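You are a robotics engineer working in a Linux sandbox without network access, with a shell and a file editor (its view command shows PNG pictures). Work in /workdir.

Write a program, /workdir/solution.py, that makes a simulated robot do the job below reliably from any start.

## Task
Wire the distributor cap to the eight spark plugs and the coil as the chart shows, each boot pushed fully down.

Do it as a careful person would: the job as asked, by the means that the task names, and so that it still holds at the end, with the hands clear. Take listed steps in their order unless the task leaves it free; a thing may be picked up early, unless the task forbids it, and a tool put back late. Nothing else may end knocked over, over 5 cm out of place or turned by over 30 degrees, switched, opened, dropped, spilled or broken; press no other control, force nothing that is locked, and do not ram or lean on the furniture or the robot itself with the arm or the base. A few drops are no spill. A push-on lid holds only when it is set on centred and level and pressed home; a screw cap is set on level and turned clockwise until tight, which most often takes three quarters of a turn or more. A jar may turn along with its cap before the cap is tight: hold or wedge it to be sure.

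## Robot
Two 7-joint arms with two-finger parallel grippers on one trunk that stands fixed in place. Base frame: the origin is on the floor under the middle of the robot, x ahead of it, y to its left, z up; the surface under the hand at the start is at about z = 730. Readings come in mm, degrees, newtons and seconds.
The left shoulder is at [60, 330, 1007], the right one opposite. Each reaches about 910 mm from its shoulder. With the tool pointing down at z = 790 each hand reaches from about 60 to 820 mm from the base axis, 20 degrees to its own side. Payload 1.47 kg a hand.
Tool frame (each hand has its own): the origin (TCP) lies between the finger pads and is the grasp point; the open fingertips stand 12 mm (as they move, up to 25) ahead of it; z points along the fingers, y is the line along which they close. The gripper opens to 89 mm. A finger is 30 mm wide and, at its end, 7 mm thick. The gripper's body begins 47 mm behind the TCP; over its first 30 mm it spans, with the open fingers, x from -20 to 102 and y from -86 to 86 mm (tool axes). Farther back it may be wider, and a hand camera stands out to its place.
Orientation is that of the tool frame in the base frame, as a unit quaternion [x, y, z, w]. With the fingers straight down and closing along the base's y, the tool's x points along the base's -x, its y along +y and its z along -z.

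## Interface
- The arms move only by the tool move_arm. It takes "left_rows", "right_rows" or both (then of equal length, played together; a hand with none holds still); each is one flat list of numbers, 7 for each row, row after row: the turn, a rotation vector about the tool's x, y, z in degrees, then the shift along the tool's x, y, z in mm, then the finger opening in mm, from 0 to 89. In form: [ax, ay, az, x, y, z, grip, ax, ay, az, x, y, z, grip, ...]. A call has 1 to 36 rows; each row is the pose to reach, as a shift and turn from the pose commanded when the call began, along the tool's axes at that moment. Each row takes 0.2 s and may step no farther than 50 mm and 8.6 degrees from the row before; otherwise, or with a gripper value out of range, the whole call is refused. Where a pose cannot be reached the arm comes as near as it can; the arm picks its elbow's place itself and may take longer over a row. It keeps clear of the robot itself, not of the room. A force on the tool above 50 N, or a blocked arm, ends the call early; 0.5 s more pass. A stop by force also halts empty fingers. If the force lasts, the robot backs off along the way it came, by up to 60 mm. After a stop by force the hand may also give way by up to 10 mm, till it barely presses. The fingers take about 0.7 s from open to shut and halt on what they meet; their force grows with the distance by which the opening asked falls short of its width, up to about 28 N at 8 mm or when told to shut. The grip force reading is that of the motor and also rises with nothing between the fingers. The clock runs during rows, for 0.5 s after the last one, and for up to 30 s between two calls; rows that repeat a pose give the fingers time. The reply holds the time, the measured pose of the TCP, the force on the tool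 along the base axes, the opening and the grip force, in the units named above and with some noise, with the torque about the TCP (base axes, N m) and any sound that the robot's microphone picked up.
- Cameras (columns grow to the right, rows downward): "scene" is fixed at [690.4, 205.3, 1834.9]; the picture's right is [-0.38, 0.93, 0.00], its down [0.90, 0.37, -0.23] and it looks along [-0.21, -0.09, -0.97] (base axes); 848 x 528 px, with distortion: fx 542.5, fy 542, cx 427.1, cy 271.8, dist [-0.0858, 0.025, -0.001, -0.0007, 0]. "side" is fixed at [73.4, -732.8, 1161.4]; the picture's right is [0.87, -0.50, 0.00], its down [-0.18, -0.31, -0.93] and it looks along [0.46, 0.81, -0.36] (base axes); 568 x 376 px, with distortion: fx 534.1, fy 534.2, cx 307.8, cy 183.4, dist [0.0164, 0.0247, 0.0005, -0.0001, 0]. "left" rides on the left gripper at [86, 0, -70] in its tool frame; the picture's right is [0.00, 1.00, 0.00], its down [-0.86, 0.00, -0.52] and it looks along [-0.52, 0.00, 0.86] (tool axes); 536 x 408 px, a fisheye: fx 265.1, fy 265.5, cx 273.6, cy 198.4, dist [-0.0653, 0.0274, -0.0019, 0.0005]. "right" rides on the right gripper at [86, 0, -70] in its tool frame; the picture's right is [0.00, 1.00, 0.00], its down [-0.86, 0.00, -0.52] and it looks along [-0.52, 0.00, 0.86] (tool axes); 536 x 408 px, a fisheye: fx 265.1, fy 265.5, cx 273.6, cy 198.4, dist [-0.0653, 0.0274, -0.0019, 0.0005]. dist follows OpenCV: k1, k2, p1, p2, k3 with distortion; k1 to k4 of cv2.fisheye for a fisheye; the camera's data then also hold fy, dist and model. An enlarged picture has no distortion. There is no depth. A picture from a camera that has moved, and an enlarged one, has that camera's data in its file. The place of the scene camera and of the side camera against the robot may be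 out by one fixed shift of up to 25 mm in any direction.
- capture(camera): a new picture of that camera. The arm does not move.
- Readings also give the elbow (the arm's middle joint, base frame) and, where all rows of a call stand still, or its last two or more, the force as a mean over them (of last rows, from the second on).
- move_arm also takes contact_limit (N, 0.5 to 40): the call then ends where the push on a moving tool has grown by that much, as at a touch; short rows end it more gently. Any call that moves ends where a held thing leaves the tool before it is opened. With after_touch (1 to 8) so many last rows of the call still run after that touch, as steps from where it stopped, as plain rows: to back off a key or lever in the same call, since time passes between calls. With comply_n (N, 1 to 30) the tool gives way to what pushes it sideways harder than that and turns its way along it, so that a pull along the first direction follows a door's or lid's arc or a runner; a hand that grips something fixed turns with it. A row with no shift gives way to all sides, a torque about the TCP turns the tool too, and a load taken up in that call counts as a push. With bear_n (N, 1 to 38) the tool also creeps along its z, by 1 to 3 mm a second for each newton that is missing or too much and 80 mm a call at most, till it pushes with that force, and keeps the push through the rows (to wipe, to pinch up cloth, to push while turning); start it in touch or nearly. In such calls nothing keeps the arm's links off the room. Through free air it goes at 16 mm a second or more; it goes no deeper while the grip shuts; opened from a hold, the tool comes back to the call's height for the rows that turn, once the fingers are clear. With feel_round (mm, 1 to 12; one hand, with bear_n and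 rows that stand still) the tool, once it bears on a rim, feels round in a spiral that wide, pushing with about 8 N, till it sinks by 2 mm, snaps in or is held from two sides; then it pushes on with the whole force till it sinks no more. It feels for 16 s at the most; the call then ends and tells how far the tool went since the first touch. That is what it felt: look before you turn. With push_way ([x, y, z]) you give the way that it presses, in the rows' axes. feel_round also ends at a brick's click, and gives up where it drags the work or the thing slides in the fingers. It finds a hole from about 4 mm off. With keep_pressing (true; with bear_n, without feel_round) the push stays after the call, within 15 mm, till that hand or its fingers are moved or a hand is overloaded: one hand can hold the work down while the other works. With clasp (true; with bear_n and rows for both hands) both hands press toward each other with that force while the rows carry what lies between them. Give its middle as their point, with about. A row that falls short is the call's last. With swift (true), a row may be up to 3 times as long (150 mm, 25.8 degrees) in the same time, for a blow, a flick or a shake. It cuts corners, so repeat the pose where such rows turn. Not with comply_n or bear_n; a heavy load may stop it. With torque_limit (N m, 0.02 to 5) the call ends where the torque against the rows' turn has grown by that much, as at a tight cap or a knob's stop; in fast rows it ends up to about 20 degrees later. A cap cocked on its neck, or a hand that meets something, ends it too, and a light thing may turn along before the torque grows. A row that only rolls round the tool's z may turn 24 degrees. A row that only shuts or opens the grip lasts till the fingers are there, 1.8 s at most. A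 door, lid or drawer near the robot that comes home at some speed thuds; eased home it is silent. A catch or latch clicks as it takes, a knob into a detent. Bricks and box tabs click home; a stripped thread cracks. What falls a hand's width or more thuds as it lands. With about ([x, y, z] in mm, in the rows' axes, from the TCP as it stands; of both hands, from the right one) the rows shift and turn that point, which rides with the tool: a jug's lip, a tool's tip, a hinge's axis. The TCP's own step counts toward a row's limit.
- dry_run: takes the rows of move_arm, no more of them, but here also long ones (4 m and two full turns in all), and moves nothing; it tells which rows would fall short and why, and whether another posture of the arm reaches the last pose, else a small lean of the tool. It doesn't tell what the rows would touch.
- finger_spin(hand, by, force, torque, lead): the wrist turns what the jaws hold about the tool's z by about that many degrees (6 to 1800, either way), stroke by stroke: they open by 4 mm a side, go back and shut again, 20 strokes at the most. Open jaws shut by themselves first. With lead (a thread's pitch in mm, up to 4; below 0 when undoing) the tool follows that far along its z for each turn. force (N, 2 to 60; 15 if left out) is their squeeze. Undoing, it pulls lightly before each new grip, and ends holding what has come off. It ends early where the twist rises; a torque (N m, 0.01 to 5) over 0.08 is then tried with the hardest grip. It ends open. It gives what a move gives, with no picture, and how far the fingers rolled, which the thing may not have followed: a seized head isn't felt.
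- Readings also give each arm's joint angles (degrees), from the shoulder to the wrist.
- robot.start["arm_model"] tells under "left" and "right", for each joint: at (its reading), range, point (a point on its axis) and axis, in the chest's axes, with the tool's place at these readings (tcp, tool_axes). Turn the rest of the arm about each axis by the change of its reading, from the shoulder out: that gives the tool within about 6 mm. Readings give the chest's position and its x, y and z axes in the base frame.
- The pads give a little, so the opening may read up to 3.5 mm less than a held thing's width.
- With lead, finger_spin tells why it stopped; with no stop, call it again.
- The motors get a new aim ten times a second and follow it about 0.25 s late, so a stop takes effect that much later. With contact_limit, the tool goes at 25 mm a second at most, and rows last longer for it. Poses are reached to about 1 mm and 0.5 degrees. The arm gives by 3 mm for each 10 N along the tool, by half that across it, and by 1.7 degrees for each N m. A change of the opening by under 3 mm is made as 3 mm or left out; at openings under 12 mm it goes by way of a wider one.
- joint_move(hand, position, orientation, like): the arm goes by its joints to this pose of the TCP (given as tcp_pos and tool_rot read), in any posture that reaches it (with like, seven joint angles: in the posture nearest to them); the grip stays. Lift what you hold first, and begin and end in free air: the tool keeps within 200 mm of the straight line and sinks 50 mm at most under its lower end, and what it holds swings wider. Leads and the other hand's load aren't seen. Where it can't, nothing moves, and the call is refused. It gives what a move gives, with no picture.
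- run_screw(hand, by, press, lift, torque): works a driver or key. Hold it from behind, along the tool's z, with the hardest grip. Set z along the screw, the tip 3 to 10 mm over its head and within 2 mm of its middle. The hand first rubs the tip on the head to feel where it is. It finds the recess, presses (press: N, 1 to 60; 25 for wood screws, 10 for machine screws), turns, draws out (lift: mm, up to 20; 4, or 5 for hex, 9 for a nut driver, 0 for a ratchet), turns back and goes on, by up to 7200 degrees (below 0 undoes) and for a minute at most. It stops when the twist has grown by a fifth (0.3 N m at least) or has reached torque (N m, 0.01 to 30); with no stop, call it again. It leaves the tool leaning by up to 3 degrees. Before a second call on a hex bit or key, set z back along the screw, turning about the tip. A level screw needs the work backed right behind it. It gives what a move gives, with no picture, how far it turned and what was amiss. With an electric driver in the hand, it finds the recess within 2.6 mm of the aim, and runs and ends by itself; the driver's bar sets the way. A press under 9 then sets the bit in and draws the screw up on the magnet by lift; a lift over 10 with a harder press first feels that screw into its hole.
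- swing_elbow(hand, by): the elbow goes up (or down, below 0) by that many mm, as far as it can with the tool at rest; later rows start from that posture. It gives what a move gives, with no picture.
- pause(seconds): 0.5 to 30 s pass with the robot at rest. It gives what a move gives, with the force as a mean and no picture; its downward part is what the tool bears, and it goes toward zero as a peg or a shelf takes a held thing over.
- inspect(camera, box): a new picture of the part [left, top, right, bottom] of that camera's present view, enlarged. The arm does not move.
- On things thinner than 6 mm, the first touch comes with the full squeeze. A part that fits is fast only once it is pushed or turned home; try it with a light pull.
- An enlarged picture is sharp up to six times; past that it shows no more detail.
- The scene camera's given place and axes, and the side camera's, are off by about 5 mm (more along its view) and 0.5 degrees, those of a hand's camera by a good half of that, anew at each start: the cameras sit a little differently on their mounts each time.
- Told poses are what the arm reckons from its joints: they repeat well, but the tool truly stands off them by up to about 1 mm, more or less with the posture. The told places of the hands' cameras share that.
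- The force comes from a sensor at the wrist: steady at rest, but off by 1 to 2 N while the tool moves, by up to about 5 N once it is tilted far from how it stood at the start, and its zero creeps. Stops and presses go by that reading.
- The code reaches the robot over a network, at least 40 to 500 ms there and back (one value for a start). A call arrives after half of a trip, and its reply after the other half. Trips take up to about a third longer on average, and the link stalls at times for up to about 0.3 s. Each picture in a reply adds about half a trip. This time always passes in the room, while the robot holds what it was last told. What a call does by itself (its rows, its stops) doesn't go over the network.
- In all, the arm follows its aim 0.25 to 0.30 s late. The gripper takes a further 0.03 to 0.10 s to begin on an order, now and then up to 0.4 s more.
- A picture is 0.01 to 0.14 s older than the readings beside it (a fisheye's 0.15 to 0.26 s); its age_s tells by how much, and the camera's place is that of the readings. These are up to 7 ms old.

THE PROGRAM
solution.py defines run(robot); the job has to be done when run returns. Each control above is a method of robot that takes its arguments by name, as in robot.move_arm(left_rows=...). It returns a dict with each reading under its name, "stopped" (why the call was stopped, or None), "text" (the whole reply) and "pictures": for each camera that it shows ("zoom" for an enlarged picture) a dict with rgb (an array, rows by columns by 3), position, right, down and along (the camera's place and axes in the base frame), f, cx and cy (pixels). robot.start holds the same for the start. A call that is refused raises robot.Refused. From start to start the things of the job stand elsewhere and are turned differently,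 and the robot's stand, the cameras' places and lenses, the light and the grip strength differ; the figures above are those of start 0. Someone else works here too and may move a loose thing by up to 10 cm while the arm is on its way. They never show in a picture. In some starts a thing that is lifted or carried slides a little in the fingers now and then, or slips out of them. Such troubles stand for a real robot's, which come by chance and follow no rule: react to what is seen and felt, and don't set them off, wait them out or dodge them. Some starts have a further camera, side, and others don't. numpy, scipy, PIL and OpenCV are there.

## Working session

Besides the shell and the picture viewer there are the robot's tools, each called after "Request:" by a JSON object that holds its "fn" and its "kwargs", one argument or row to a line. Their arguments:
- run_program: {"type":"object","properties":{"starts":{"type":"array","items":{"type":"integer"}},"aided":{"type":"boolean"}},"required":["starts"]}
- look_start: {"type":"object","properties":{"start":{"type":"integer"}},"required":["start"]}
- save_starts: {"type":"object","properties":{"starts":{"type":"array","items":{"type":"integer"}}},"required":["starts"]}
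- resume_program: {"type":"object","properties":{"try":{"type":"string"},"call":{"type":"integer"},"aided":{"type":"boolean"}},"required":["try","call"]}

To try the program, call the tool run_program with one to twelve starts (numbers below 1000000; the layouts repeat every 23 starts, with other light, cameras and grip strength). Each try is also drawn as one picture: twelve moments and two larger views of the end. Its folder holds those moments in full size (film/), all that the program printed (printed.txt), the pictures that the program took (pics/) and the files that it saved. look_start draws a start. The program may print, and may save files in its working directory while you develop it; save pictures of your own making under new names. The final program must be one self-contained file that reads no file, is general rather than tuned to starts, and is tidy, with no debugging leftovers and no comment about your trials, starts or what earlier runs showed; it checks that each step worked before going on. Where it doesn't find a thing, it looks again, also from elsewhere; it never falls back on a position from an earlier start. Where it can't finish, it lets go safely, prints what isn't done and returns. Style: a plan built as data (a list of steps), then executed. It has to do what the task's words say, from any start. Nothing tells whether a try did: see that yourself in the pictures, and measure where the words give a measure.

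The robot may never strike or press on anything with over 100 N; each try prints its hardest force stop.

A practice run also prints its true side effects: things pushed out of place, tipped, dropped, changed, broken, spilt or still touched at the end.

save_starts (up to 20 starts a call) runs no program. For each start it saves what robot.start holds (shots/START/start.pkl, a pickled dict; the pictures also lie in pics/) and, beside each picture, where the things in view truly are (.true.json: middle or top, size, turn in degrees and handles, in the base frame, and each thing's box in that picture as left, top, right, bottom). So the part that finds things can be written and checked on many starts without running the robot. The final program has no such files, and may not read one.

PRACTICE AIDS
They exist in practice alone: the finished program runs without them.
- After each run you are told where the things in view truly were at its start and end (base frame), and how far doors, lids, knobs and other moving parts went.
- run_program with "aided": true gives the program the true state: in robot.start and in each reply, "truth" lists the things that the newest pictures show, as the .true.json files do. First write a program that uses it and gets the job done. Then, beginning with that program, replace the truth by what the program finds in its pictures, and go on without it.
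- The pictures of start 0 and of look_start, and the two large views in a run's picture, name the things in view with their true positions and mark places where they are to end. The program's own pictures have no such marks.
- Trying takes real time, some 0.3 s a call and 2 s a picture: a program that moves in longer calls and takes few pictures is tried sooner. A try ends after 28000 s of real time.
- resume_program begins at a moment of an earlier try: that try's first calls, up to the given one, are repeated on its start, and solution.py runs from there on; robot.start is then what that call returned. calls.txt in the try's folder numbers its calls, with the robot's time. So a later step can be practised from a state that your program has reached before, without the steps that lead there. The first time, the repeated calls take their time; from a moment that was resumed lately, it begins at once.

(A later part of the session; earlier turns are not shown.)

```bash
cd /workdir && cat src/p5_arms.py
```

```text
# ---------------------------------------------------------------- arms

ELBOW_SEEDS = [(20, 0, 0, 100, 0, 80), (5, -20, 0, 130, 0, 40), (40, -10, -10, 110, 0, 60), (-10, 20, 20, 100, -30, 70),
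               (50, -10, -50, 110, -40, 70), (0, 20, -10, 90, 50, 70), (40, 20, -60, 100, 0, 80), (-30, 20, 40, 100, 20, 60)]
REST_POSTURE = (20, -28, -28, 121, -13, 84, -4)
NOTHING = np.zeros((0, 4))
TABLE_HEIGHT = 730.0
WIDE_OPEN = 89.0


class Chain:
    """The seven joints of one arm; angles in degrees."""

    def __init__(self, start, hand):
        model = start["arm_model"][hand]
        chest = Pose(vec(*start["chest position"]), np.array(start["chest axes"], float).T)
        self.zero = vec(*model["at"])
        self.low, self.high = np.array(model["range"], float).T
        self.points = chest.out(model["point"])
        self.axes = unit(np.array(model["axis"]) @ chest.R.T)
        self.tool = Pose(chest.out(model["tcp"]), Rotation.from_matrix(chest.R @ np.array(model["tool_axes"]).T).as_matrix())

    def place(self, joints):
        """The tool's pose, and a point and the axis of each joint."""
        turns = Rotation.from_rotvec(self.axes * (joints - self.zero)[:, None], degrees=True).as_matrix()
        R, shift = np.eye(3), np.zeros(3)
        points, axes = np.empty((7, 3)), np.empty((7, 3))
        for i in range(7):
            points[i], axes[i] = R @ self.points[i] + shift, R @ self.axes[i]
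            R = R @ turns[i]
            shift = points[i] - R @ self.points[i]
        return Pose(shift, R).then(self.tool), points, axes

    def solve(self, goal, joints, tries=12):
        """The joints that reach the pose with the least change, or None."""
        for _ in range(tries):
            tool, points, axes = self.place(joints)
            error = np.append((goal.p - tool.p) / 300, np.radians(turn_vector(goal.R @ tool.R.T)))
            if length(error) < 2e-3:
                return joints
            slopes = np.vstack([np.cross(axes, tool.p - points).T / 300, axes.T])
            step = slopes.T @ np.linalg.solve(slopes @ slopes.T + 1e-3 * np.eye(6), error * min(1, 0.3 / length(error)))
            joints = np.clip(joints + np.degrees(step), self.low, self.high)
        return None

    def follow(self, joints, poses):
        """The postures on the way through these poses, or None where the arm cannot follow."""
        postures = []
        for pose in poses:
            before, joints = joints, self.solve(pose, joints)
            if joints is None or abs(joints - before).max() > 30:
                return None
            postures.append(joints)
        return postures

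    def margin(self, postures):
        """Degrees left to the nearest joint limit, a stretched elbow or a folded wrist."""
        q = np.reshape(postures, (-1, 7))
        return min((q - self.low).min(), (self.high - q).min(), q[:, 3].min() - 20, 145 - q[:, 5].max())


def fingertip(opening):
    return np.sqrt(55 ** 2 - (opening / 2 - 9) ** 2) - 30


def gripper_boxes(opening):
    """The gripper as boxes in the tool's frame, each a low and a high corner; the fingers come first."""
    half, tip = opening / 2, fingertip(opening)
    fingers = [((-15, half, tip - 40), (15, half + 7, tip)), ((-8, half, tip - 50), (8, half + 14, tip - 9)),
               ((-14, half, -55), (14, half + 25, tip - 42)), ((-9, half, -80), (9, 52 + 0.4 * opening, tip - 56))]
    mirrored = [((low[0], -high[1], low[2]), (high[0], -low[1], high[2])) for low, high in fingers]
    body = [((-26, -50, -75), (26, 50, -47)), ((-36, -50, -150), (36, 50, -75)), ((-57, -19, -145), (-30, 19, -84)),
            ((76, -20, -107), (109, 20, -68)), ((36, -15, -150), (80, 15, -92))]
    return np.array(fingers + mirrored + body, float)


def box_gaps(boxes, points):
    """The distance of each point from the nearest box, below zero inside."""
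    beyond = np.maximum(boxes[:, None, 0] - points, points - boxes[:, None, 1])
    return (length(np.maximum(beyond, 0)) + np.minimum(beyond.max(-1), 0)).min(0)


def lowest(tool, boxes):
    """The height of the lowest corner of the boxes."""
    return tool.p[2] + (boxes * tool.R[2]).min(1).sum(1).min()


def link_balls(tool, points, axes):
    """The forearm and the wrist."""
    bend = points[4] + axes[4] * min(250.0, (points[3] - points[4]) @ axes[4])
    return np.vstack([rod(points[3], bend, 62, 50), rod(bend, points[4], 58, 50),
                      rod(points[4], tool.out((0, 0, -240)), 55, 40), rod(tool.out((0, 0, -240)), tool.out((0, 0, -180)), 45, 30)])


def gap_to(things, tool, boxes, links=None):
    """The least distance from a gripper, and from its arm's links, to a cloud of balls."""
    near = things[length(things[:, :3] - tool.out((0, 0, -60))) < 200 + things[:, 3]]
    gap = (box_gaps(boxes, tool.into(near[:, :3])) - near[:, 3]).min() if len(near) else 60.0
    if links is not None:
        gap = min(gap, (cdist(links[:, :3], things[:, :3]) - links[:, 3:] - things[:, 3]).min())
    return min(gap, 60.0)


def steps(start, goal, count=None):
    count = count or step_count(start, goal)
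    return [start.toward(goal, (i + 1) / count) for i in range(count)]


def step_count(start, goal, mm=40.0, degrees=7.5):
    shift, angle = start.gap(goal)
    return int(max(1, np.ceil(shift / mm), np.ceil(angle / degrees)))


def path_through(poses):
    return [poses[0]] + [pose for start, goal in zip(poses, poses[1:]) for pose in steps(start, goal)]


@dataclass
class Route:
    """Poses for one arm; others, if given, stand in for the other arm, and later_others do so at the later poses."""
    poses: list
    later: list = ()
    opening: float = None
    others: np.ndarray = None
    later_others: np.ndarray = field(default_factory=NOTHING.copy)
    margin: float = 0.0


class Arm:
    """One arm: its readings, what it was last told, its camera, what it holds, and the bench as it finds it."""

    def __init__(self, start, hand):
        self.hand = hand
        self.side = 1 if hand == "left" else -1
        self.chain = Chain(start, hand)
        self.read(start)
        self.aim = self.pose
        self.opening = min(self.width, WIDE_OPEN)
        self.lens = View(start["pictures"][hand])
        self.mount = self.pose.inverse().then(self.lens.pose)
        self.mount_error = Pose(np.zeros(3), np.eye(3))
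        self.gains = np.ones(3, np.float32)
        self.held = None
        self.bench = Pose(TABLE_HEIGHT * UP, np.eye(3))
        self.map(balls(grid(np.arange(300, 900, 60), np.arange(-420, 480, 60), [60]), 50.0), NOTHING)

    def read(self, reply):
        own = {key[len(self.hand) + 1:]: value for key, value in reply.items() if key.startswith(self.hand)}
        self.pose = Pose(vec(*own["tcp_pos"]), Rotation.from_quat(own["tool_rot"]).as_matrix())
        self.joints = vec(*own["joint angles"])
        self.force = vec(*own.get("mean force", own["wrist_force"]))
        self.width = own["gripper_width"]

    def map(self, things, cables):
        """Takes note of what stands on the table, given as balls in the bench's frame."""
        self.things, self.cables = (np.column_stack([self.bench.out(part[:, :3]), part[:, 3]]) for part in (things, cables))

    @property
    def table(self):
        return self.bench.p[2]

    @property
    def height(self):
        return self.pose.p[2] - self.table

    def facing(self, yaw, tilt):
        """An attitude against the bench, with the yaw mirrored for the right arm."""
        return self.bench.R @ attitude(self.side * yaw, tilt)

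    def viewpoint(self, target, R, distance, off_axis):
        """The tool pose whose camera has the target at that distance, that many degrees toward the fingers from z."""
        return Pose(target - R @ (self.mount.p + distance * turn((0, 1, 0), -off_axis) @ UP), R)

    def shape(self, joints=None, opening=None):
        """The whole arm as a cloud of balls."""
        tool, points, axes = self.chain.place(self.joints if joints is None else joints)
        skin = np.vstack([shell(*box, 30) for box in gripper_boxes(opening or self.width)])
        return np.vstack([balls(tool.out(skin), 12.0), link_balls(tool, points, axes) + (0, 0, 0, 8), rod(points[1], points[3], 73, 50)])

    def shape_at(self, goal):
        """The whole arm as it will be once it has gone straight to the goal."""
        return self.shape((self.chain.follow(self.joints, steps(self.pose, goal)) or [None])[-1])

    def detours(self, goal):
        """Postures to go through where the direct way to the goal is not free."""
        random = np.random.default_rng(0)
        middle = (self.joints + goal) / 2
        return [np.clip(middle + random.normal(size=7) * spread, self.chain.low + 8, self.chain.high - 8) for spread in range(10, 40)]

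    def check_hold(self):
        """Notes whether what was held has slipped away, or left only its cable in the fingers; tells whether it has."""
        if not self.held or self.width > self.held.kind.radius:
            return False
        self.held = Boot(CORD, self.held.mouth, self.held.axis) if self.width > CORD.radius else None
        return True


class Rig:
    """The robot's two arms, moved clear of the bench and of each other."""

    def __init__(self, robot):
        self.robot = robot
        self.left, self.right = self.arms = [Arm(robot.start, hand) for hand in ("left", "right")]
        self.stands = np.vstack([rod(arm.chain.points[1] - 280 * UP, arm.chain.points[1], 73, 50) for arm in self.arms])
        self.heard = ""

    def other(self, arm):
        return self.right if arm is self.left else self.left

    def read(self, reply, pressing=False):
        """Takes in a reply; returns why the call was stopped, or None."""
        self.heard = " ".join(line for line in reply["text"].splitlines() if line.startswith("heard"))
        for arm in self.arms:
            arm.read(reply)
            if reply["stopped"] or not pressing:
                arm.aim = arm.pose
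        slipped = [arm.hand for arm in self.arms if arm.check_hold()]
        if slipped:
            raise Trouble(f"the lead has slipped in the {' and the '.join(slipped)} hand")
        return reply["stopped"]

    def wait(self, seconds):
        self.read(self.robot.pause(seconds=seconds))

    # ------------------------------------------------------------ planning

    def gap(self, arm, postures, opening=None, others=None):
        """The least distance from the arm in these postures to the table, the bench and the other arm or other things."""
        boxes = gripper_boxes(opening or arm.width)
        things = np.vstack([arm.things, self.stands, self.other(arm).shape() if others is None else others])
        least = 60.0
        for joints in postures:
            tool, points, axes = arm.chain.place(joints)
            links = link_balls(tool, points, axes)
            least = min(least, gap_to(things, tool, boxes, links), lowest(tool, boxes) - arm.table,
                        (links[:, 2] - links[:, 3]).min() - arm.table)
        return least

    def crowd(self, arm):
        """The other arm and the cables."""
        return np.vstack([self.other(arm).shape(), arm.cables])

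    def is_free(self, arm, postures, wanted):
        """Whether the way keeps the wanted gap, cables included, or at least the gap that it has at its ends."""
        others = self.crowd(arm)
        gaps = [self.gap(arm, part, None, others) for part in (postures, [postures[0], postures[-1]])]
        return gaps[0] > min(wanted, gaps[1] - 1)

    def ease(self, arm, joints, route):
        """How freely the arm goes from a posture along a route, up to 30; below zero, it cannot."""
        soon = path_through(route.poses)
        postures = arm.chain.follow(joints, soon + path_through([soon[-1], *route.later]))
        if postures is None:
            return -100.0
        margin = arm.chain.margin(postures) - 3
        if margin < 0:
            return margin
        gap = min(self.gap(arm, postures[:len(soon)], route.opening, route.others),
                  self.gap(arm, postures[len(soon):], route.opening, route.later_others)) - route.margin
        return gap - 1 if gap < -1 else min(margin, 22) + min(gap + 1, 8)

    def postures(self, arm, route):
        """Postures at a route's first pose from which the arm can follow it, each with its ease, best first."""
        found = []
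        for seed in ELBOW_SEEDS:
            guesses = [vec(*seed, wrist) for wrist in (-130, -45, 45, 130)]
            guess = min(guesses, key=lambda joints: arm.chain.place(joints)[0].gap(route.poses[0])[1])
            joints = arm.chain.solve(route.poses[0], guess, 40)
            if joints is not None and all(abs(joints - other).max() > 8 for _, other in found):
                found.append((self.ease(arm, joints, route), joints))
        return sorted((item for item in found if item[0] >= 0), key=lambda item: -item[0])

    # ------------------------------------------------------------ moving

    def play(self, paths, pressing=False, **options):
        """Plays equally long lists of poses, one for each arm given; returns why it was stopped, or None."""
        for first in range(0, len(next(iter(paths.values()))), 36):
            rows = {}
            for arm, path in paths.items():
                part = path[first:first + 36]
                rows[f"{arm.hand}_rows"] = [float(value) for pose in part for value in (
                    *turn_vector(arm.aim.R.T @ pose.R), *arm.aim.into(pose.p), arm.opening)]
                arm.aim = part[-1]
            stopped = self.read(self.robot.move_arm(**rows, **options), pressing)
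            if stopped:
                return stopped
        return None

    def move(self, goals, speed=1.0):
        """Moves each arm given straight to its goal, starting and ending gently so that a held lead does not swing."""
        for _ in range(2):
            count = max(step_count(arm.aim, goal, 30 * speed, 5.3 * speed) for arm, goal in goals.items())
            if count > 2 and any(arm.held for arm in goals):
                count = max(count, 10)
            shares = (1 - np.cos(np.pi * np.arange(1, count + 1) / count)) / 2
            stopped = self.play({arm: [arm.aim.toward(goal, share) for share in shares] for arm, goal in goals.items()})
            short = [arm for arm, goal in goals.items() if stopped or max(arm.pose.gap(goal)) > 6]
            if not short:
                return
            if stopped or any(length(arm.force) > 10 for arm in short):
                break
        raise Trouble(f"the {short[0].hand} arm did not arrive: {stopped or 'it fell short'}")

    def try_move(self, arm, goal, speed=1.0):
        """Moves straight to the goal if the arm can do so without nearing anything; tells whether it did."""
        way = arm.chain.follow(arm.joints, steps(arm.pose, goal))
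        if not way or self.gap(arm, way) < min(self.gap(arm, [arm.joints]), 10) - 1:
            return False
        self.move({arm: goal}, speed)
        return True

    def swing_to(self, arm, *postures):
        """Goes by the joints through these postures if the way is high and free; tells whether it did."""
        postures = [arm.joints, *postures]
        goals = [arm.chain.place(joints)[0] for joints in postures]
        way = np.vstack([np.linspace(a, b, int(abs(b - a).max() / 6) + 2) for a, b in zip(postures, postures[1:])])
        if min(goal.p[2] for goal in goals) < arm.table + 150 or not self.is_free(arm, way, 15) or self.gap(arm, way) < 10:
            return False
        for goal, joints in zip(goals[1:], postures[1:]):
            try:
                stopped = self.read(self.robot.joint_move(
                    hand=arm.hand, position=goal.p.tolist(), orientation=Rotation.from_matrix(goal.R).as_quat().tolist(),
                    like=joints.tolist()))
            except self.robot.Refused:
                return False
            if stopped:
                raise Trouble(f"the {arm.hand} arm did not arrive: {stopped}")
        return True

    def try_travel(self, arm, route, detour=False):
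        """Takes the arm to a route's first pose, in a posture from which it can follow it; tells whether it did."""
        goal = route.poses[0]
        way = arm.chain.follow(arm.joints, steps(arm.pose, goal))
        straight = -1
        if way and arm.chain.margin(way) > min(3, arm.chain.margin(arm.joints) - 1) and self.is_free(arm, [arm.joints, *way], 6):
            straight = self.ease(arm, way[-1], route)
        if straight < (10 if arm.held else 20):
            for ease, joints in self.postures(arm, route):
                if straight < 0 or ease > straight + 6:
                    if self.swing_to(arm, joints) or (detour and any(self.swing_to(arm, via, joints) for via in arm.detours(joints))):
                        straight = 0
                        break
        if straight >= 0 and max(arm.pose.gap(goal)) > 3:
            self.move({arm: goal})
        return straight >= 0

    def travel(self, arm, routes):
        """Takes the arm to the start of the first route that it can follow, and returns that route."""
        reachable = []
        for route in routes:
            if self.try_travel(arm, route):
                return route
            if self.postures(arm, route):
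                reachable.append(route)
                if len(reachable) == 3:
                    break
        for _ in range(2 if reachable else 0):
            self.rise(arm)
            for detour, route in product((False, True), reachable):
                if self.try_travel(arm, route, detour):
                    return route
        raise Trouble(f"the {arm.hand} arm finds no free way")

    def rise(self, arm):
        """Takes the hand higher and back or toward its own side, if it can."""
        back, aside = -square_to(arm.pose.R[:, 2], UP), vec(0, arm.side, 0)
        for up, out in product((130, 80, 40), (60 * back + 40 * aside, 80 * aside, 60 * back, 0 * back, 60 * heading(0))):
            if self.try_move(arm, arm.pose.moved(up * UP + out)):
                return

    def rest(self, arm):
        """Takes the arm high up beside the bench, with its elbow out."""
        goal = Pose(vec(400, 430 * arm.side, 1080), attitude(180, 0))
        joints = arm.chain.solve(goal, vec(*REST_POSTURE), 40)
        if abs(arm.joints - joints).max() > 10 and not self.swing_to(arm, joints):
            self.travel(arm, [Route([goal.moved(shift)]) for shift in (0 * UP, 60 * UP, vec(-50, 50 * arm.side, 60))])
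            self.swing_to(arm, joints)

    def feel(self, arm, shift, pace, force=3.0):
        """Shifts the hand by that many mm a row until it touches something; tells whether it did."""
        path = steps(arm.aim, arm.aim.moved(shift), int(length(shift) / pace) + 1)
        return self.play({arm: path}, contact_limit=force) is not None

    # ------------------------------------------------------------ gripping

    def grip(self, arm, opening):
        if opening != arm.opening:
            arm.opening = opening
            self.play({arm: [arm.aim]})

    def close_on(self, arm, boot):
        """Shuts the fingers on a boot, which centres it between them, and checks its width."""
        self.grip(arm, 0)
        width, radius = arm.width, boot.kind.radius
        if not radius < width < 2 * radius + 2:
            self.let_go(arm, 2 * radius + 10)
            raise Trouble(f"the {arm.hand} fingers closed to {width:.0f} mm")
        held = boot.into(arm.pose)
        arm.held = Boot(boot.kind, held.mouth * (1, 0, 1), unit(held.axis * (1, 0, 1)))

    def release(self, arm, opening):
        arm.held = None
        self.grip(arm, opening)

    def let_go(self, arm, opening):
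        """Opens the fingers and draws them back."""
        self.release(arm, opening)
        self.move({arm: arm.pose.backed(70)}, 0.6)

    # ------------------------------------------------------------ looking

    def look(self, arm, target, radius, aspect=1.0):
        """An enlarged picture from a hand's camera of what lies within that radius of the target."""
        camera = arm.pose.then(arm.mount)
        middle = arm.lens.pixels(target, camera)
        half = vec(aspect, 1) * max(40, arm.lens.focal[0] * np.arctan2(radius, length(target - camera.p)))
        low, high = np.maximum(middle - half, 0), np.minimum(middle + half, arm.lens.size)
        if np.any(high - low < 50) or angle_between(target - camera.p, camera.R[:, 2]) > 58:
            raise Trouble(f"the {arm.hand} camera looks the wrong way")
        view = View(self.robot.inspect(camera=arm.hand, box=[int(v) for v in (*low, *high)])["pictures"]["zoom"])
        view.rgb *= arm.gains
        view.pose = view.pose.then(arm.mount_error)
        for hand in self.arms:
            boxes = gripper_boxes(hand.width)
            for low, high in boxes[:-2] if hand is arm else boxes:
                view.hide(hand.pose.out(shell(low - 0.8, high + 0.8, 30)))
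        return view

    def view(self, arm, target, R, distance, radius, aspect=1.0, off_axis=22.0):
        """Takes the camera to a view of the target in that attitude, or as near to it as can be, and looks."""
        toward_shoulder = unit(np.cross(target - arm.chain.points[1], UP))
        sight = R @ turn((0, 1, 0), -off_axis) @ UP
        changes = sorted(product((0, 12, 25, 38), (0, 35, 70), (0, 25, -25, 60, -60, 180)), key=lambda c: 4 * c[0] + c[1] + abs(c[2]))
        poses = [arm.viewpoint(target, turn(toward_shoulder, lean) @ turn(sight, roll) @ R, distance + farther, off_axis)
                 for lean, farther, roll in changes]
        others = self.crowd(arm)
        self.travel(arm, [Route([pose], opening=WIDE_OPEN, others=others, margin=5) for pose in poses])
        self.grip(arm, WIDE_OPEN)
        return self.look(arm, target, radius, aspect)
```

```bash
cd /workdir && cat dev/wrap.py dev/mock.py dev/m.sh dev/res.py dev/ends.py dev/mont.py
```

```text
# ================= DEV WRAPPER (not part of the final program)
import pickle, time, traceback, sys, os, io
np.set_printoptions(precision=2, suppress=True, linewidth=200)
class D: step=None; truth=None; rig=None; job=None; n=0; t0=time.time(); now=0; f=None; calls=0; hook=None
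def log(*a):
    if D.f is None: D.f=open('log.txt','w')
    print('%6.1f r%5d c%4d'%(D.now,time.time()-D.t0,D.calls),*a,file=D.f,flush=True)
def _bgr(v): return np.clip(v.rgb[:,:,::-1],0,255).astype(np.uint8).copy()
def _draw(v,boots,cols):
    im=_bgr(v)
    for b,col in zip(boots,cols):
        try: u=v.pixels(outline(v,b)[0])
        except Exception: continue
        for a in np.clip(u,-99,9999): cv2.circle(im,(int(a[0]+.5),int(a[1]+.5)),1,col,-1)
    cs=cv2.findContours(v.hidden.astype(np.uint8),cv2.RETR_EXTERNAL,cv2.CHAIN_APPROX_NONE)[0]; cv2.drawContours(im,cs,-1,(255,120,0),1)
    return im
def _pack(v): return dict(rgb=v.raw,gains=v.gains,p=v.pose.p,R=v.pose.R,focal=v.focal,centre=v.centre,hidden=np.packbits(v.hidden>0),info=v.info)
def _bt(b): return None if b is None else (b.kind.colour,b.mouth,b.axis,b.score)
def _fmt(b):
    c=b.into(D.rig.left.bench)
    return '%s mid %s ax %s s %.2f'%(b.kind.colour,c.middle.round(1),c.axis,b.score)
def _save(name,views,boots,cols):
    ims=[_draw(v,boots,cols) for v in views]; h=max(i.shape[0] for i in ims)
    cv2.imwrite('%s.jpg'%name,np.hstack([cv2.copyMakeBorder(i,0,h-i.shape[0],0,0,0) for i in ims]))
def _who(): return [f.name for f in traceback.extract_stack() if f.name not in('look','view','g','_who','views_of','<listcomp>')][-1]
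_look=Rig.look
def look(self,arm,target,radius,aspect=1.0):
    v=_look(self,arm,target,radius,aspect); D.n+=1
    v.gains=arm.gains; v.raw=np.clip(v.rgb/arm.gains+.5,0,255).astype(np.uint8); v.n=D.n; who=_who()
    v.info=dict(n=D.n,hand=arm.hand,who=who,t=D.now,target=target,arms={a.hand:dict(p=a.pose.p,R=a.pose.R,w=a.width,held=_bt(a.held),bench=(a.bench.p,a.bench.R)) for a in self.arms})
    pickle.dump(_pack(v),open('v%03d.pkl'%D.n,'wb'))
    held=[a.held.out(a.pose) for a in self.arms if a.held]
    _save('v%03d_%s'%(D.n,who),[v],held,[(0,255,255)]*2); log('look',D.n,who,arm.hand); return v
Rig.look=look
_find=find_boots
def find_boots(views,kind,cable,places,*a,**k):
    r=_find(views,kind,cable,places,*a,**k)
    for b in r: log('  found',_fmt(b))
    _save('f%03d_find'%views[-1].n,views,r,[(0,255,255)]*99); return r
_fit=fit_boot
def fit_boot(views,guess,*a,**k):
    r=_fit(views,guess,*a,**k); log('  fit',[v.n for v in views],_fmt(r),'moved',(r.mouth-guess.mouth).round(1),'%.1f'%angle_between(r.axis,guess.axis))
    pickle.dump(([v.n for v in views],_bt(guess),_bt(r)),open('fit%03d.pkl'%views[-1].n,'wb'))
    _save('f%03d_fit'%views[-1].n,views,[guess,r],[(255,0,255),(0,255,255)]); return r
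_neck=neck_shift
def neck_shift(*a): r=_neck(*a); log('  neck_shift',r); return r
class Proxy:
    def __init__(s,r): s._r=r; s.start=r.start; s.Refused=r.Refused
    def __getattr__(s,name):
        f=getattr(s._r,name)
        def call(**k):
            if D.hook: D.hook(name,k)
            try: r=f(**k)
            except s.Refused as e: log('REFUSED',name,e); raise
            D.calls+=1; D.now=r.get('time',D.now); D.truth=r.get('truth')
            if D.rig and name=='inspect' and D.truth:
                T=D.truth if isinstance(D.truth,list) else D.truth.get('things',[])
                for a in D.rig.arms:
                    if a.held:
                        c=[a.pose.into(t['centre']) for t in T if 'boot' in t.get('name','') and length(a.pose.into(t['centre']))<50]
                        if c: log('    TRUTH held',a.hand,'mid',a.held.middle,'true',*c)
            if name in('move_arm','joint_move'):
                hands=[h for h in('left','right') if h+'_rows' in k or k.get('hand')==h]
                log(' ',name,*['%s p%s q%s F%s w%.1f'%(h[0],np.round(r[h+'_tcp_pos']).astype(int),np.round(r[h+'_joint angles']).astype(int),np.round(r[h+'_wrist_force']).astype(int),r[h+'_gripper_width']) for h in hands],'n%d'%(len(k.get(hands[0]+'_rows',[]))//7),r['stopped'] and r['stopped'][:90] or '',*[l for l in r['text'].splitlines() if l.startswith('heard')])
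            return r
        return call
_KINDS=dict(GREY=GREY,BLACK=BLACK,CORD=CORD)
class _P(pickle.Pickler):
    def persistent_id(s,o):
        if isinstance(o,Proxy): return 'robot'
        for n,k in _KINDS.items():
            if o is k: return n
        if isinstance(o,type) and globals().get(o.__name__) is o and o.__module__==Pose.__module__: return o.__name__
class _U(pickle.Unpickler):
    def persistent_load(s,n): return D.robot if n=='robot' else globals()[n]
def checkpoint(job,name,args):
    for a in job.rig.arms: a.lens.rgb=a.lens.hidden=None
    keep=[a.things for a in job.rig.arms]
    for a in job.rig.arms: a.things=None
    with open('ck%04d_%s.pkl'%(D.calls,name),'wb') as f: _P(f).dump((job,name,args,D.calls,D.n,D.step))
    for a,t in zip(job.rig.arms,keep): a.things=t
def restore(robot,data):
    D.robot=robot; job,name,args,D.calls,D.n,D.step=_U(io.BytesIO(data)).load(); D.job=job; D.rig=job.rig; job.map_bench(); return job,name,args
def _nm(a): return [x.hand if isinstance(x,Arm) else x.name if isinstance(x,Post) else x.post.name if isinstance(x,End) else x for x in a if isinstance(x,(Arm,Post,str,End))]
def _trace(cls,name):
    f=getattr(cls,name)
    def g(self,*a,**k):
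        if name=='wire':
            if a[1] in self.leads and self.leads[a[1]].done: return f(self,*a,**k)
            D.step=a
        log('>',name,*_nm(a))
        if name in('wire','pick','catch','fit_inner','fit'): checkpoint(self,name,a)
        if name=='leave': log('RESULT',a[0].post.name,a[0].home,(a[0].arm.bench.into(a[0].held.out(a[0].arm.pose).mouth)-a[0].post.at(a[0].post.seat)).round(1))
        try: r=f(self,*a,**k)
        except Trouble as e: log('TROUBLE in',name,e); raise
        if name in('push','enter'): e=a[0]; log('<',name,r,'home',e.home,'off',(e.arm.bench.into(e.held.out(e.arm.pose).mouth)-e.post.at(e.post.seat)).round(1))
        if name=='watch': log('< watch',_fmt(r[0]),r[1])
        if name=='centre': log('< centre',r)
        if name=='best_grasp' and r: log('< best',_fmt(r.boot),'cost %.1f'%r.cost)
        if name=='calibrate': A=getattr(self.rig,a[0]); log('< cal',A.bench.p,turn_vector(A.bench.R),A.mount_error.p,turn_vector(A.mount_error.R))
        return r
    g.__name__=name; setattr(cls,name,g); return g
_init=Job.__init__
def init(self,robot): _init(self,robot); D.job=self; D.rig=self.rig
Job.__init__=init
_skip={'attempt','varied','fitted','map_bench','next_step','catching_routes','lead_between','boot_grasps','cable_grasps','give_up'}
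_new={f:_trace(Job,n) for n,f in list(vars(Job).items()) if callable(f) and n not in _skip and not n.startswith('_')}
PLAN=[(_new.get(s[0],s[0]),*s[1:]) for s in PLAN]
def snap(name):
    r=D.rig.robot; c=r.capture(camera='scene')['pictures']['scene']; v=View(c); u=v.pixels(D.rig.left.bench.out((20,0,100))); 
    box=[int(max(0,u[0]-130)),int(max(0,u[1]-100)),int(min(v.size[0],u[0]+130)),int(min(v.size[1],u[1]+100))]
    cv2.imwrite(name+'.jpg',r.inspect(camera='scene',box=box)['pictures']['zoom']['rgb'][:,:,::-1])
def verdict():
    if not D.truth: return
    T=D.truth if isinstance(D.truth,list) else D.truth.get('things',[]); E=D.rig.left.bench; out=[]
    B=np.array([E.into(t['centre']) for t in T if 'boot' in t.get('name','')]); B[:,2]+=E.p[2]-730
    for p in D.job.posts.values():
        d=B-p.at(p.seat+p.kind.length/2); k=length(d).argmin()
        if length(d[k])<25: out.append('%s%s%+.1f'%(p.name[0],p.name[-1],d[k,2]))
    log('VERDICT',len(out),*out)
_run=run
def run(robot):
    try: _run(Proxy(robot))
    except Exception: log(traceback.format_exc()); print(traceback.format_exc()[-600:])
    snap('z_end'); verdict()
    log('END')
"""kinematics-only stand-in for the robot; perception replaced by made-up truth. env: V verbose, X explain, SLIP rate, CORD rate, SWAY rate, N leads"""
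exec(open('/workdir/dev/lib.py').read())
import traceback, collections
VERB=os.environ.get('V'); ENV=lambda k,d=0: float(os.environ.get(k,d))
def log(*a):
    if VERB: print(*a)
def where(n=2): return [f.name for f in traceback.extract_stack() if 'p6' in f.filename][-n:]
class Mock:
    class Refused(Exception): pass
    def __init__(s,k,rng):
        s.start=pickle.load(open(f'/workdir/shots/{k%23}/start.pkl','rb')); s.ch={h:Chain(s.start,h) for h in('left','right')}; s.rng=rng
        s.q={h:vec(*s.start[h+'_joint angles']) for h in s.ch}; s.w={h:88.8 for h in s.ch}; s.t=0; s.jm=0; s.jmh=[]; s.minm=99; s.calls=0; s.why=None; s.has={h:16 for h in s.ch}; s.ming=99; s.where=None; s.short=[]
    def rep(s):
        r=dict(stopped=None,text='heard: snap',time=s.t)
        for h in s.ch:
            P=s.ch[h].place(s.q[h])[0]; r.update({h+'_tcp_pos':P.p,h+'_tool_rot':Rotation.from_matrix(P.R).as_quat(),h+'_joint angles':s.q[h],h+'_wrist_force':[0,0,0],h+'_gripper_width':max(s.w[h],s.has[h]),h+'_grasp_force':28})
        return r
    def move_arm(s,**k):
        s.calls+=1; hs=[h for h in s.ch if h+'_rows' in k]; P={h:s.ch[h].place(s.q[h])[0] for h in hs}; rows={h:np.reshape(k[h+'_rows'],(-1,7)) for h in hs}
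        for h in hs:
            d=np.diff(np.vstack([np.zeros(7),rows[h]]),axis=0); assert len(d)<=36 and length(d[:,:3]).max()<8.6 and length(d[:,3:6]).max()<50,d
        for i in range(len(rows[hs[0]])):
            for h in hs:
                r=rows[h][i]; q=s.ch[h].solve(P[h].then(Pose(r[3:6],turn(r[:3],1))),s.q[h],30); s.w[h]=r[6]
                if q is None: log('SHORT',h,s.q[h]); s.short.append(where(1)[0]); return s.rep()
                s.q[h]=q; s.minm=min(s.minm,s.ch[h].margin(q))
            s.t+=.2
            if len(hs)==2 or i%2==0: s.check(hs)
        for h in hs:
            if getattr(s.job.rig,h).held and s.rng and s.rng.random()<ENV('SLIP'): s.has[h]=s.rng.choice([0,0,6]) if s.has[h]>6 else 0; log('SLIP',h,s.has[h],where())
        s.t+=.7; log('  move',where(1),*[(h,s.ch[h].place(s.q[h])[0].p.round(),s.q[h].round()) for h in hs]); return s.rep()
    def check(s,hs):
        rig=s.job.rig
        for h in hs:
            a=getattr(rig,h); o=rig.other(a); keep=a.things,a.bench; a.things=a.things[:1]*0; a.bench=Pose(np.zeros(3),np.eye(3))
            g=12+rig.gap(a,[s.q[h]],max(s.w[h],16),o.shape(s.q[o.hand],max(s.w[o.hand],16))); a.things,a.bench=keep
            if g<s.ming: s.ming=g; s.where=where()+[s.step]; log("MINGAP",round(g),h,s.q[h].round())
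    def joint_move(s,hand,position,orientation,like):
        s.q[hand]=vec(*like); s.t+=4; s.jm+=1; s.calls+=1; log('  JM',where(1),hand,np.round(position),np.round(like))
        if getattr(s.job.rig,hand).held: s.jmh.append(where(1)[0][:2]+s.step[-1][-1])
        return s.rep()
    def pause(s,seconds): s.t+=seconds+.2; s.waits=getattr(s,'waits',0)+(seconds>20); return s.rep()
def explain(rig,arm,route):
    poses=route.poses
    print('   EXPLAIN',arm.hand,'from',arm.pose.p.round(),arm.joints.round(),'to',[(p.p.round(),p.R[:,2],p.R[:,0]) for p in poses[:1]],len(poses),len(route.later),'other',rig.other(arm).pose.p.round(),where(9))
    for seed in ELBOW_SEEDS[:4]:
        g=min([vec(*seed,w) for w in(-130,-45,45,130)],key=lambda j:arm.chain.place(j)[0].gap(poses[0])[1]); q=arm.chain.solve(poses[0],g,40)
        if q is None: print('      no ik'); continue
        P=arm.chain.follow(q,path_through(list(poses)+list(route.later)))
        if P is None: print('      ',q.round(),'cannot follow'); continue
        print('      ',q.round(),P[-1].round(),'margin %.0f ease %.1f gap %.1f alone %.1f swing %.0f'%(arm.chain.margin(P),rig.ease(arm,q,route),rig.gap(arm,P,route.opening),rig.gap(arm,P,route.opening,NOTHING),rig.gap(arm,np.linspace(arm.joints,q,20))))
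_travel=Rig.travel
def travel(rig,arm,routes):
    if os.environ.get('X'): routes=list(routes)
    try: return _travel(rig,arm,routes)
    except Trouble:
        if os.environ.get('X'):
            if routes: explain(rig,arm,routes[0])
            else: print('no routes',where(9))
        raise
Rig.travel=travel
_close=Rig.close_on
def close_on(rig,arm,boot): rig.robot.has[arm.hand]=6 if boot.kind is CORD else 16; _close(rig,arm,boot)
Rig.close_on=close_on
class FakeView:
    pose=Pose(np.zeros(3),np.eye(3)); rgb=1
    def pixels(s,p): return np.zeros(2)
    def scale(s,p): return 1
def trial(k):
    global table_gains,rough_bench,adjust_bench,first_tower,find_boots,fit_boot,trace,neck_shift,clutter_round,at_height,print
    rng=np.random.default_rng(k); R=Mock(k,rng)
    cx,cy,yaw=rng.uniform(415,555),rng.uniform(-110,170),rng.uniform(-16,16)
    if k<8: cx,cy,yaw=(415,555)[k&1],(-110,170)[k>>1&1],(-16,16)[k>>2]
    E=Pose(vec(cx,cy,730),turn(UP,yaw)); job=R.job=Job(R); rig=job.rig; R.pics=0; tr=[]
    def look(arm,target,radius,aspect=1):
        R.pics+=1; cam=arm.pose.then(arm.mount)
        if angle_between(target-cam.p,cam.R[:,2])>58: raise Trouble('camera')
        return FakeView()
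    rig.look=look; clutter_round=lambda *a: np.zeros((0,4)); neck_shift=lambda *a:0.0; at_height=lambda v,b,h:b
    table_gains=lambda v:1; rough_bench=lambda *a:E; adjust_bench=lambda *a:(E,Pose(np.zeros(3),np.eye(3))); first_tower=lambda *a:157.5
    fit_boot=lambda v,b,*a,**k:Boot(b.kind,b.mouth,b.axis,.5 if 'watch' in where() and len(v)>1 and rng.random()<ENV('SWAY') else 1)
    trace=lambda v,b,c,t:b.point(b.kind.length+np.arange(0,200,10))-6*UP
    st={}
    def find_boots(views,kind,cable,places,axes=None,most=8):
        m=E.into(places.mean(0)); size=np.ptp(places,axis=0)
        if m[2]>150: 
            a=unit(vec(*rng.normal(size=2)*.1,-1)); return [Boot(kind,places.mean(0)+rng.uniform(-15,15,3)+kind.length*a,a,1)]
        if size.max()>100:
            Y=rng.uniform(185,430) if cable=='red' else rng.uniform(380,530); X=rng.uniform(-150,20) if Y>200 else rng.uniform(-150,-90); a=heading(180+rng.uniform(-20,20)*(Y>230))
            if cable=='red' and rng.random()<ENV('CORD'): Y=rng.uniform(170,178); X=rng.uniform(-50,20); a=heading(180+rng.uniform(0,6)*np.sign(m[1]))
            if kind is BLACK and cable=='red': return []
            st['b']=Boot(kind,vec(X,np.sign(m[1])*Y,kind.radius)+a*kind.length/2,a,1).out(E); log('boot',X,Y)
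            if cable=='yellow': return [st['b'],Boot(kind,st['b'].mouth-240*st['b'].axis,-st['b'].axis,1)]
        b=st['b']
        if size.max()<100 and length(b.middle-places.mean(0))>100: b=Boot(kind,b.mouth-240*b.axis,-b.axis,1)
        return [b]
    def enter(end): rig.move({end.arm:end.over(3)}); rig.move({end.arm:end.seated().moved(-6*UP)}); rig.move({end.arm:end.seated()}); return 0
    def push(end,*a): end.home=end.home or rng.random()>=ENV('NOSNAP'); return end.home
    job.enter=enter; job.push=push
    import builtins
    def _p(*a): tr.append(a[0][:70].replace('the ','')); log('!!',*a)
    steps_=collections.Counter(); _ns=job.next_step
    def ns(lead): r=_ns(lead); steps_[r[0].__name__]+=1; log('--',r[0].__name__); return r
    job.next_step=ns
    _att=job.attempt
    def att(step,*a):
        global print
        try: step(*a); return True
        except Trouble as e: _p('%s %s: %s'%(R.step[-1:],step.__name__,e)); job.troubles+=1; return False
    job.attempt=att
    t=time.time()
    for action,*args in PLAN[:4+int(ENV('N',99))]:
        R.step=args; log('==',action.__name__,args)
        if not any(job.attempt(action,job,*args) for _ in range(3)): break
    print(k,E.p[:2].round(),round(yaw),'done',sum(l.done for l in job.leads.values()),'t %.0f calls %d jm %d %s pics %d minmargin %.0f mingap %.0f %s cpu %.0f'%(R.t,R.calls,R.jm,R.jmh,R.pics,R.minm,R.ming,R.where if R.ming<20 else '',time.time()-t),
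          {k:v for k,v in steps_.items() if k in('lay_down','pull_off','undo_catch')} or '',R.short or '',getattr(R,'waits',0) or '',dict(collections.Counter(x for x in tr if 'slipped' not in x)) or '',flush=True)
if __name__=='__main__':
    for k in eval(sys.argv[1]): trial(k)
cd /workdir; python3 dev/mock.py "list($1)[0::2]" > /tmp/m1 2>&1 &  python3 dev/mock.py "list($1)[1::2]" >/tmp/m2 2>&1; wait; cat /tmp/m1 /tmp/m2 | sed 's/array//g'
import sys,glob,re
for d in sorted(glob.glob(f'/workdir/runs/{sys.argv[1]}_*')):
    L=open(d+'/log.txt').read().splitlines(); out=[]
    for l in L:
        m=re.search(r'RESULT (\w+) ?(\d?) (\w+) \[(.*?)\]',l)
        if m: z=float(m[4].split()[-1]); out.append('%s%s%s%+.0f'%(m[1][0],m[2],'' if m[3]=='True' else '!',z))
    n=lambda k:sum(k in l for l in L)
    extra={k:n(k) for k in('> settle','> regrip','> lay_down','> undo_catch','> pull_off','> take_cable','REFUSED','thud','TROUBLE') if n(k)}
    print(d.split('_')[-1],re.findall(r'r *(\d+)',L[-1])[:1],len(out),' '.join(out),extra or '')
    print('      ',*[l[20:] for l in L if 'VERDICT' in l])
import sys,glob,cv2,numpy as np
ims=[]
for d in sorted(glob.glob(f'/workdir/runs/{sys.argv[1]}_*')):
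    i=cv2.imread(d+'/z_end.jpg'); i=cv2.resize(i,(480,370),interpolation=cv2.INTER_AREA); cv2.putText(i,d.split('_')[-1],(4,16),0,.6,(0,255,255),2); ims.append(i)
while len(ims)%4: ims.append(ims[0]*0)
cv2.imwrite('/workdir/v/a.png',np.vstack([np.hstack(ims[i:i+4]) for i in range(0,len(ims),4)]))
import sys,cv2,numpy as np,glob,os
# usage: mont.py dir cols size names...
d=sys.argv[1]; cols=int(sys.argv[2]); w,h=map(int,sys.argv[3].split('x')); ims=[]
if not os.path.isdir(d): d=sorted(glob.glob(f'/workdir/runs/{d}*'))[-1]
for n in sys.argv[4:]:
  for f in sorted(glob.glob(f'{d}/{n}.png')+glob.glob(f'{d}/{n}.jpg')):
    i=cv2.imread(f); k=min(w/i.shape[1],h/i.shape[0]); i=cv2.resize(i,None,fx=k,fy=k,interpolation=cv2.INTER_AREA if k<1 else cv2.INTER_CUBIC)
    o=np.zeros((h,w,3),np.uint8); o[:i.shape[0],:i.shape[1]]=i[:h,:w]; cv2.putText(o,os.path.basename(f)[:-4],(4,14),0,0.5,(0,255,255),1); ims.append(o)
while len(ims)%cols: ims.append(ims[0]*0)
cv2.imwrite('/workdir/v/a.png',np.vstack([np.hstack(ims[i:i+cols]) for i in range(0,len(ims),cols)]))
```

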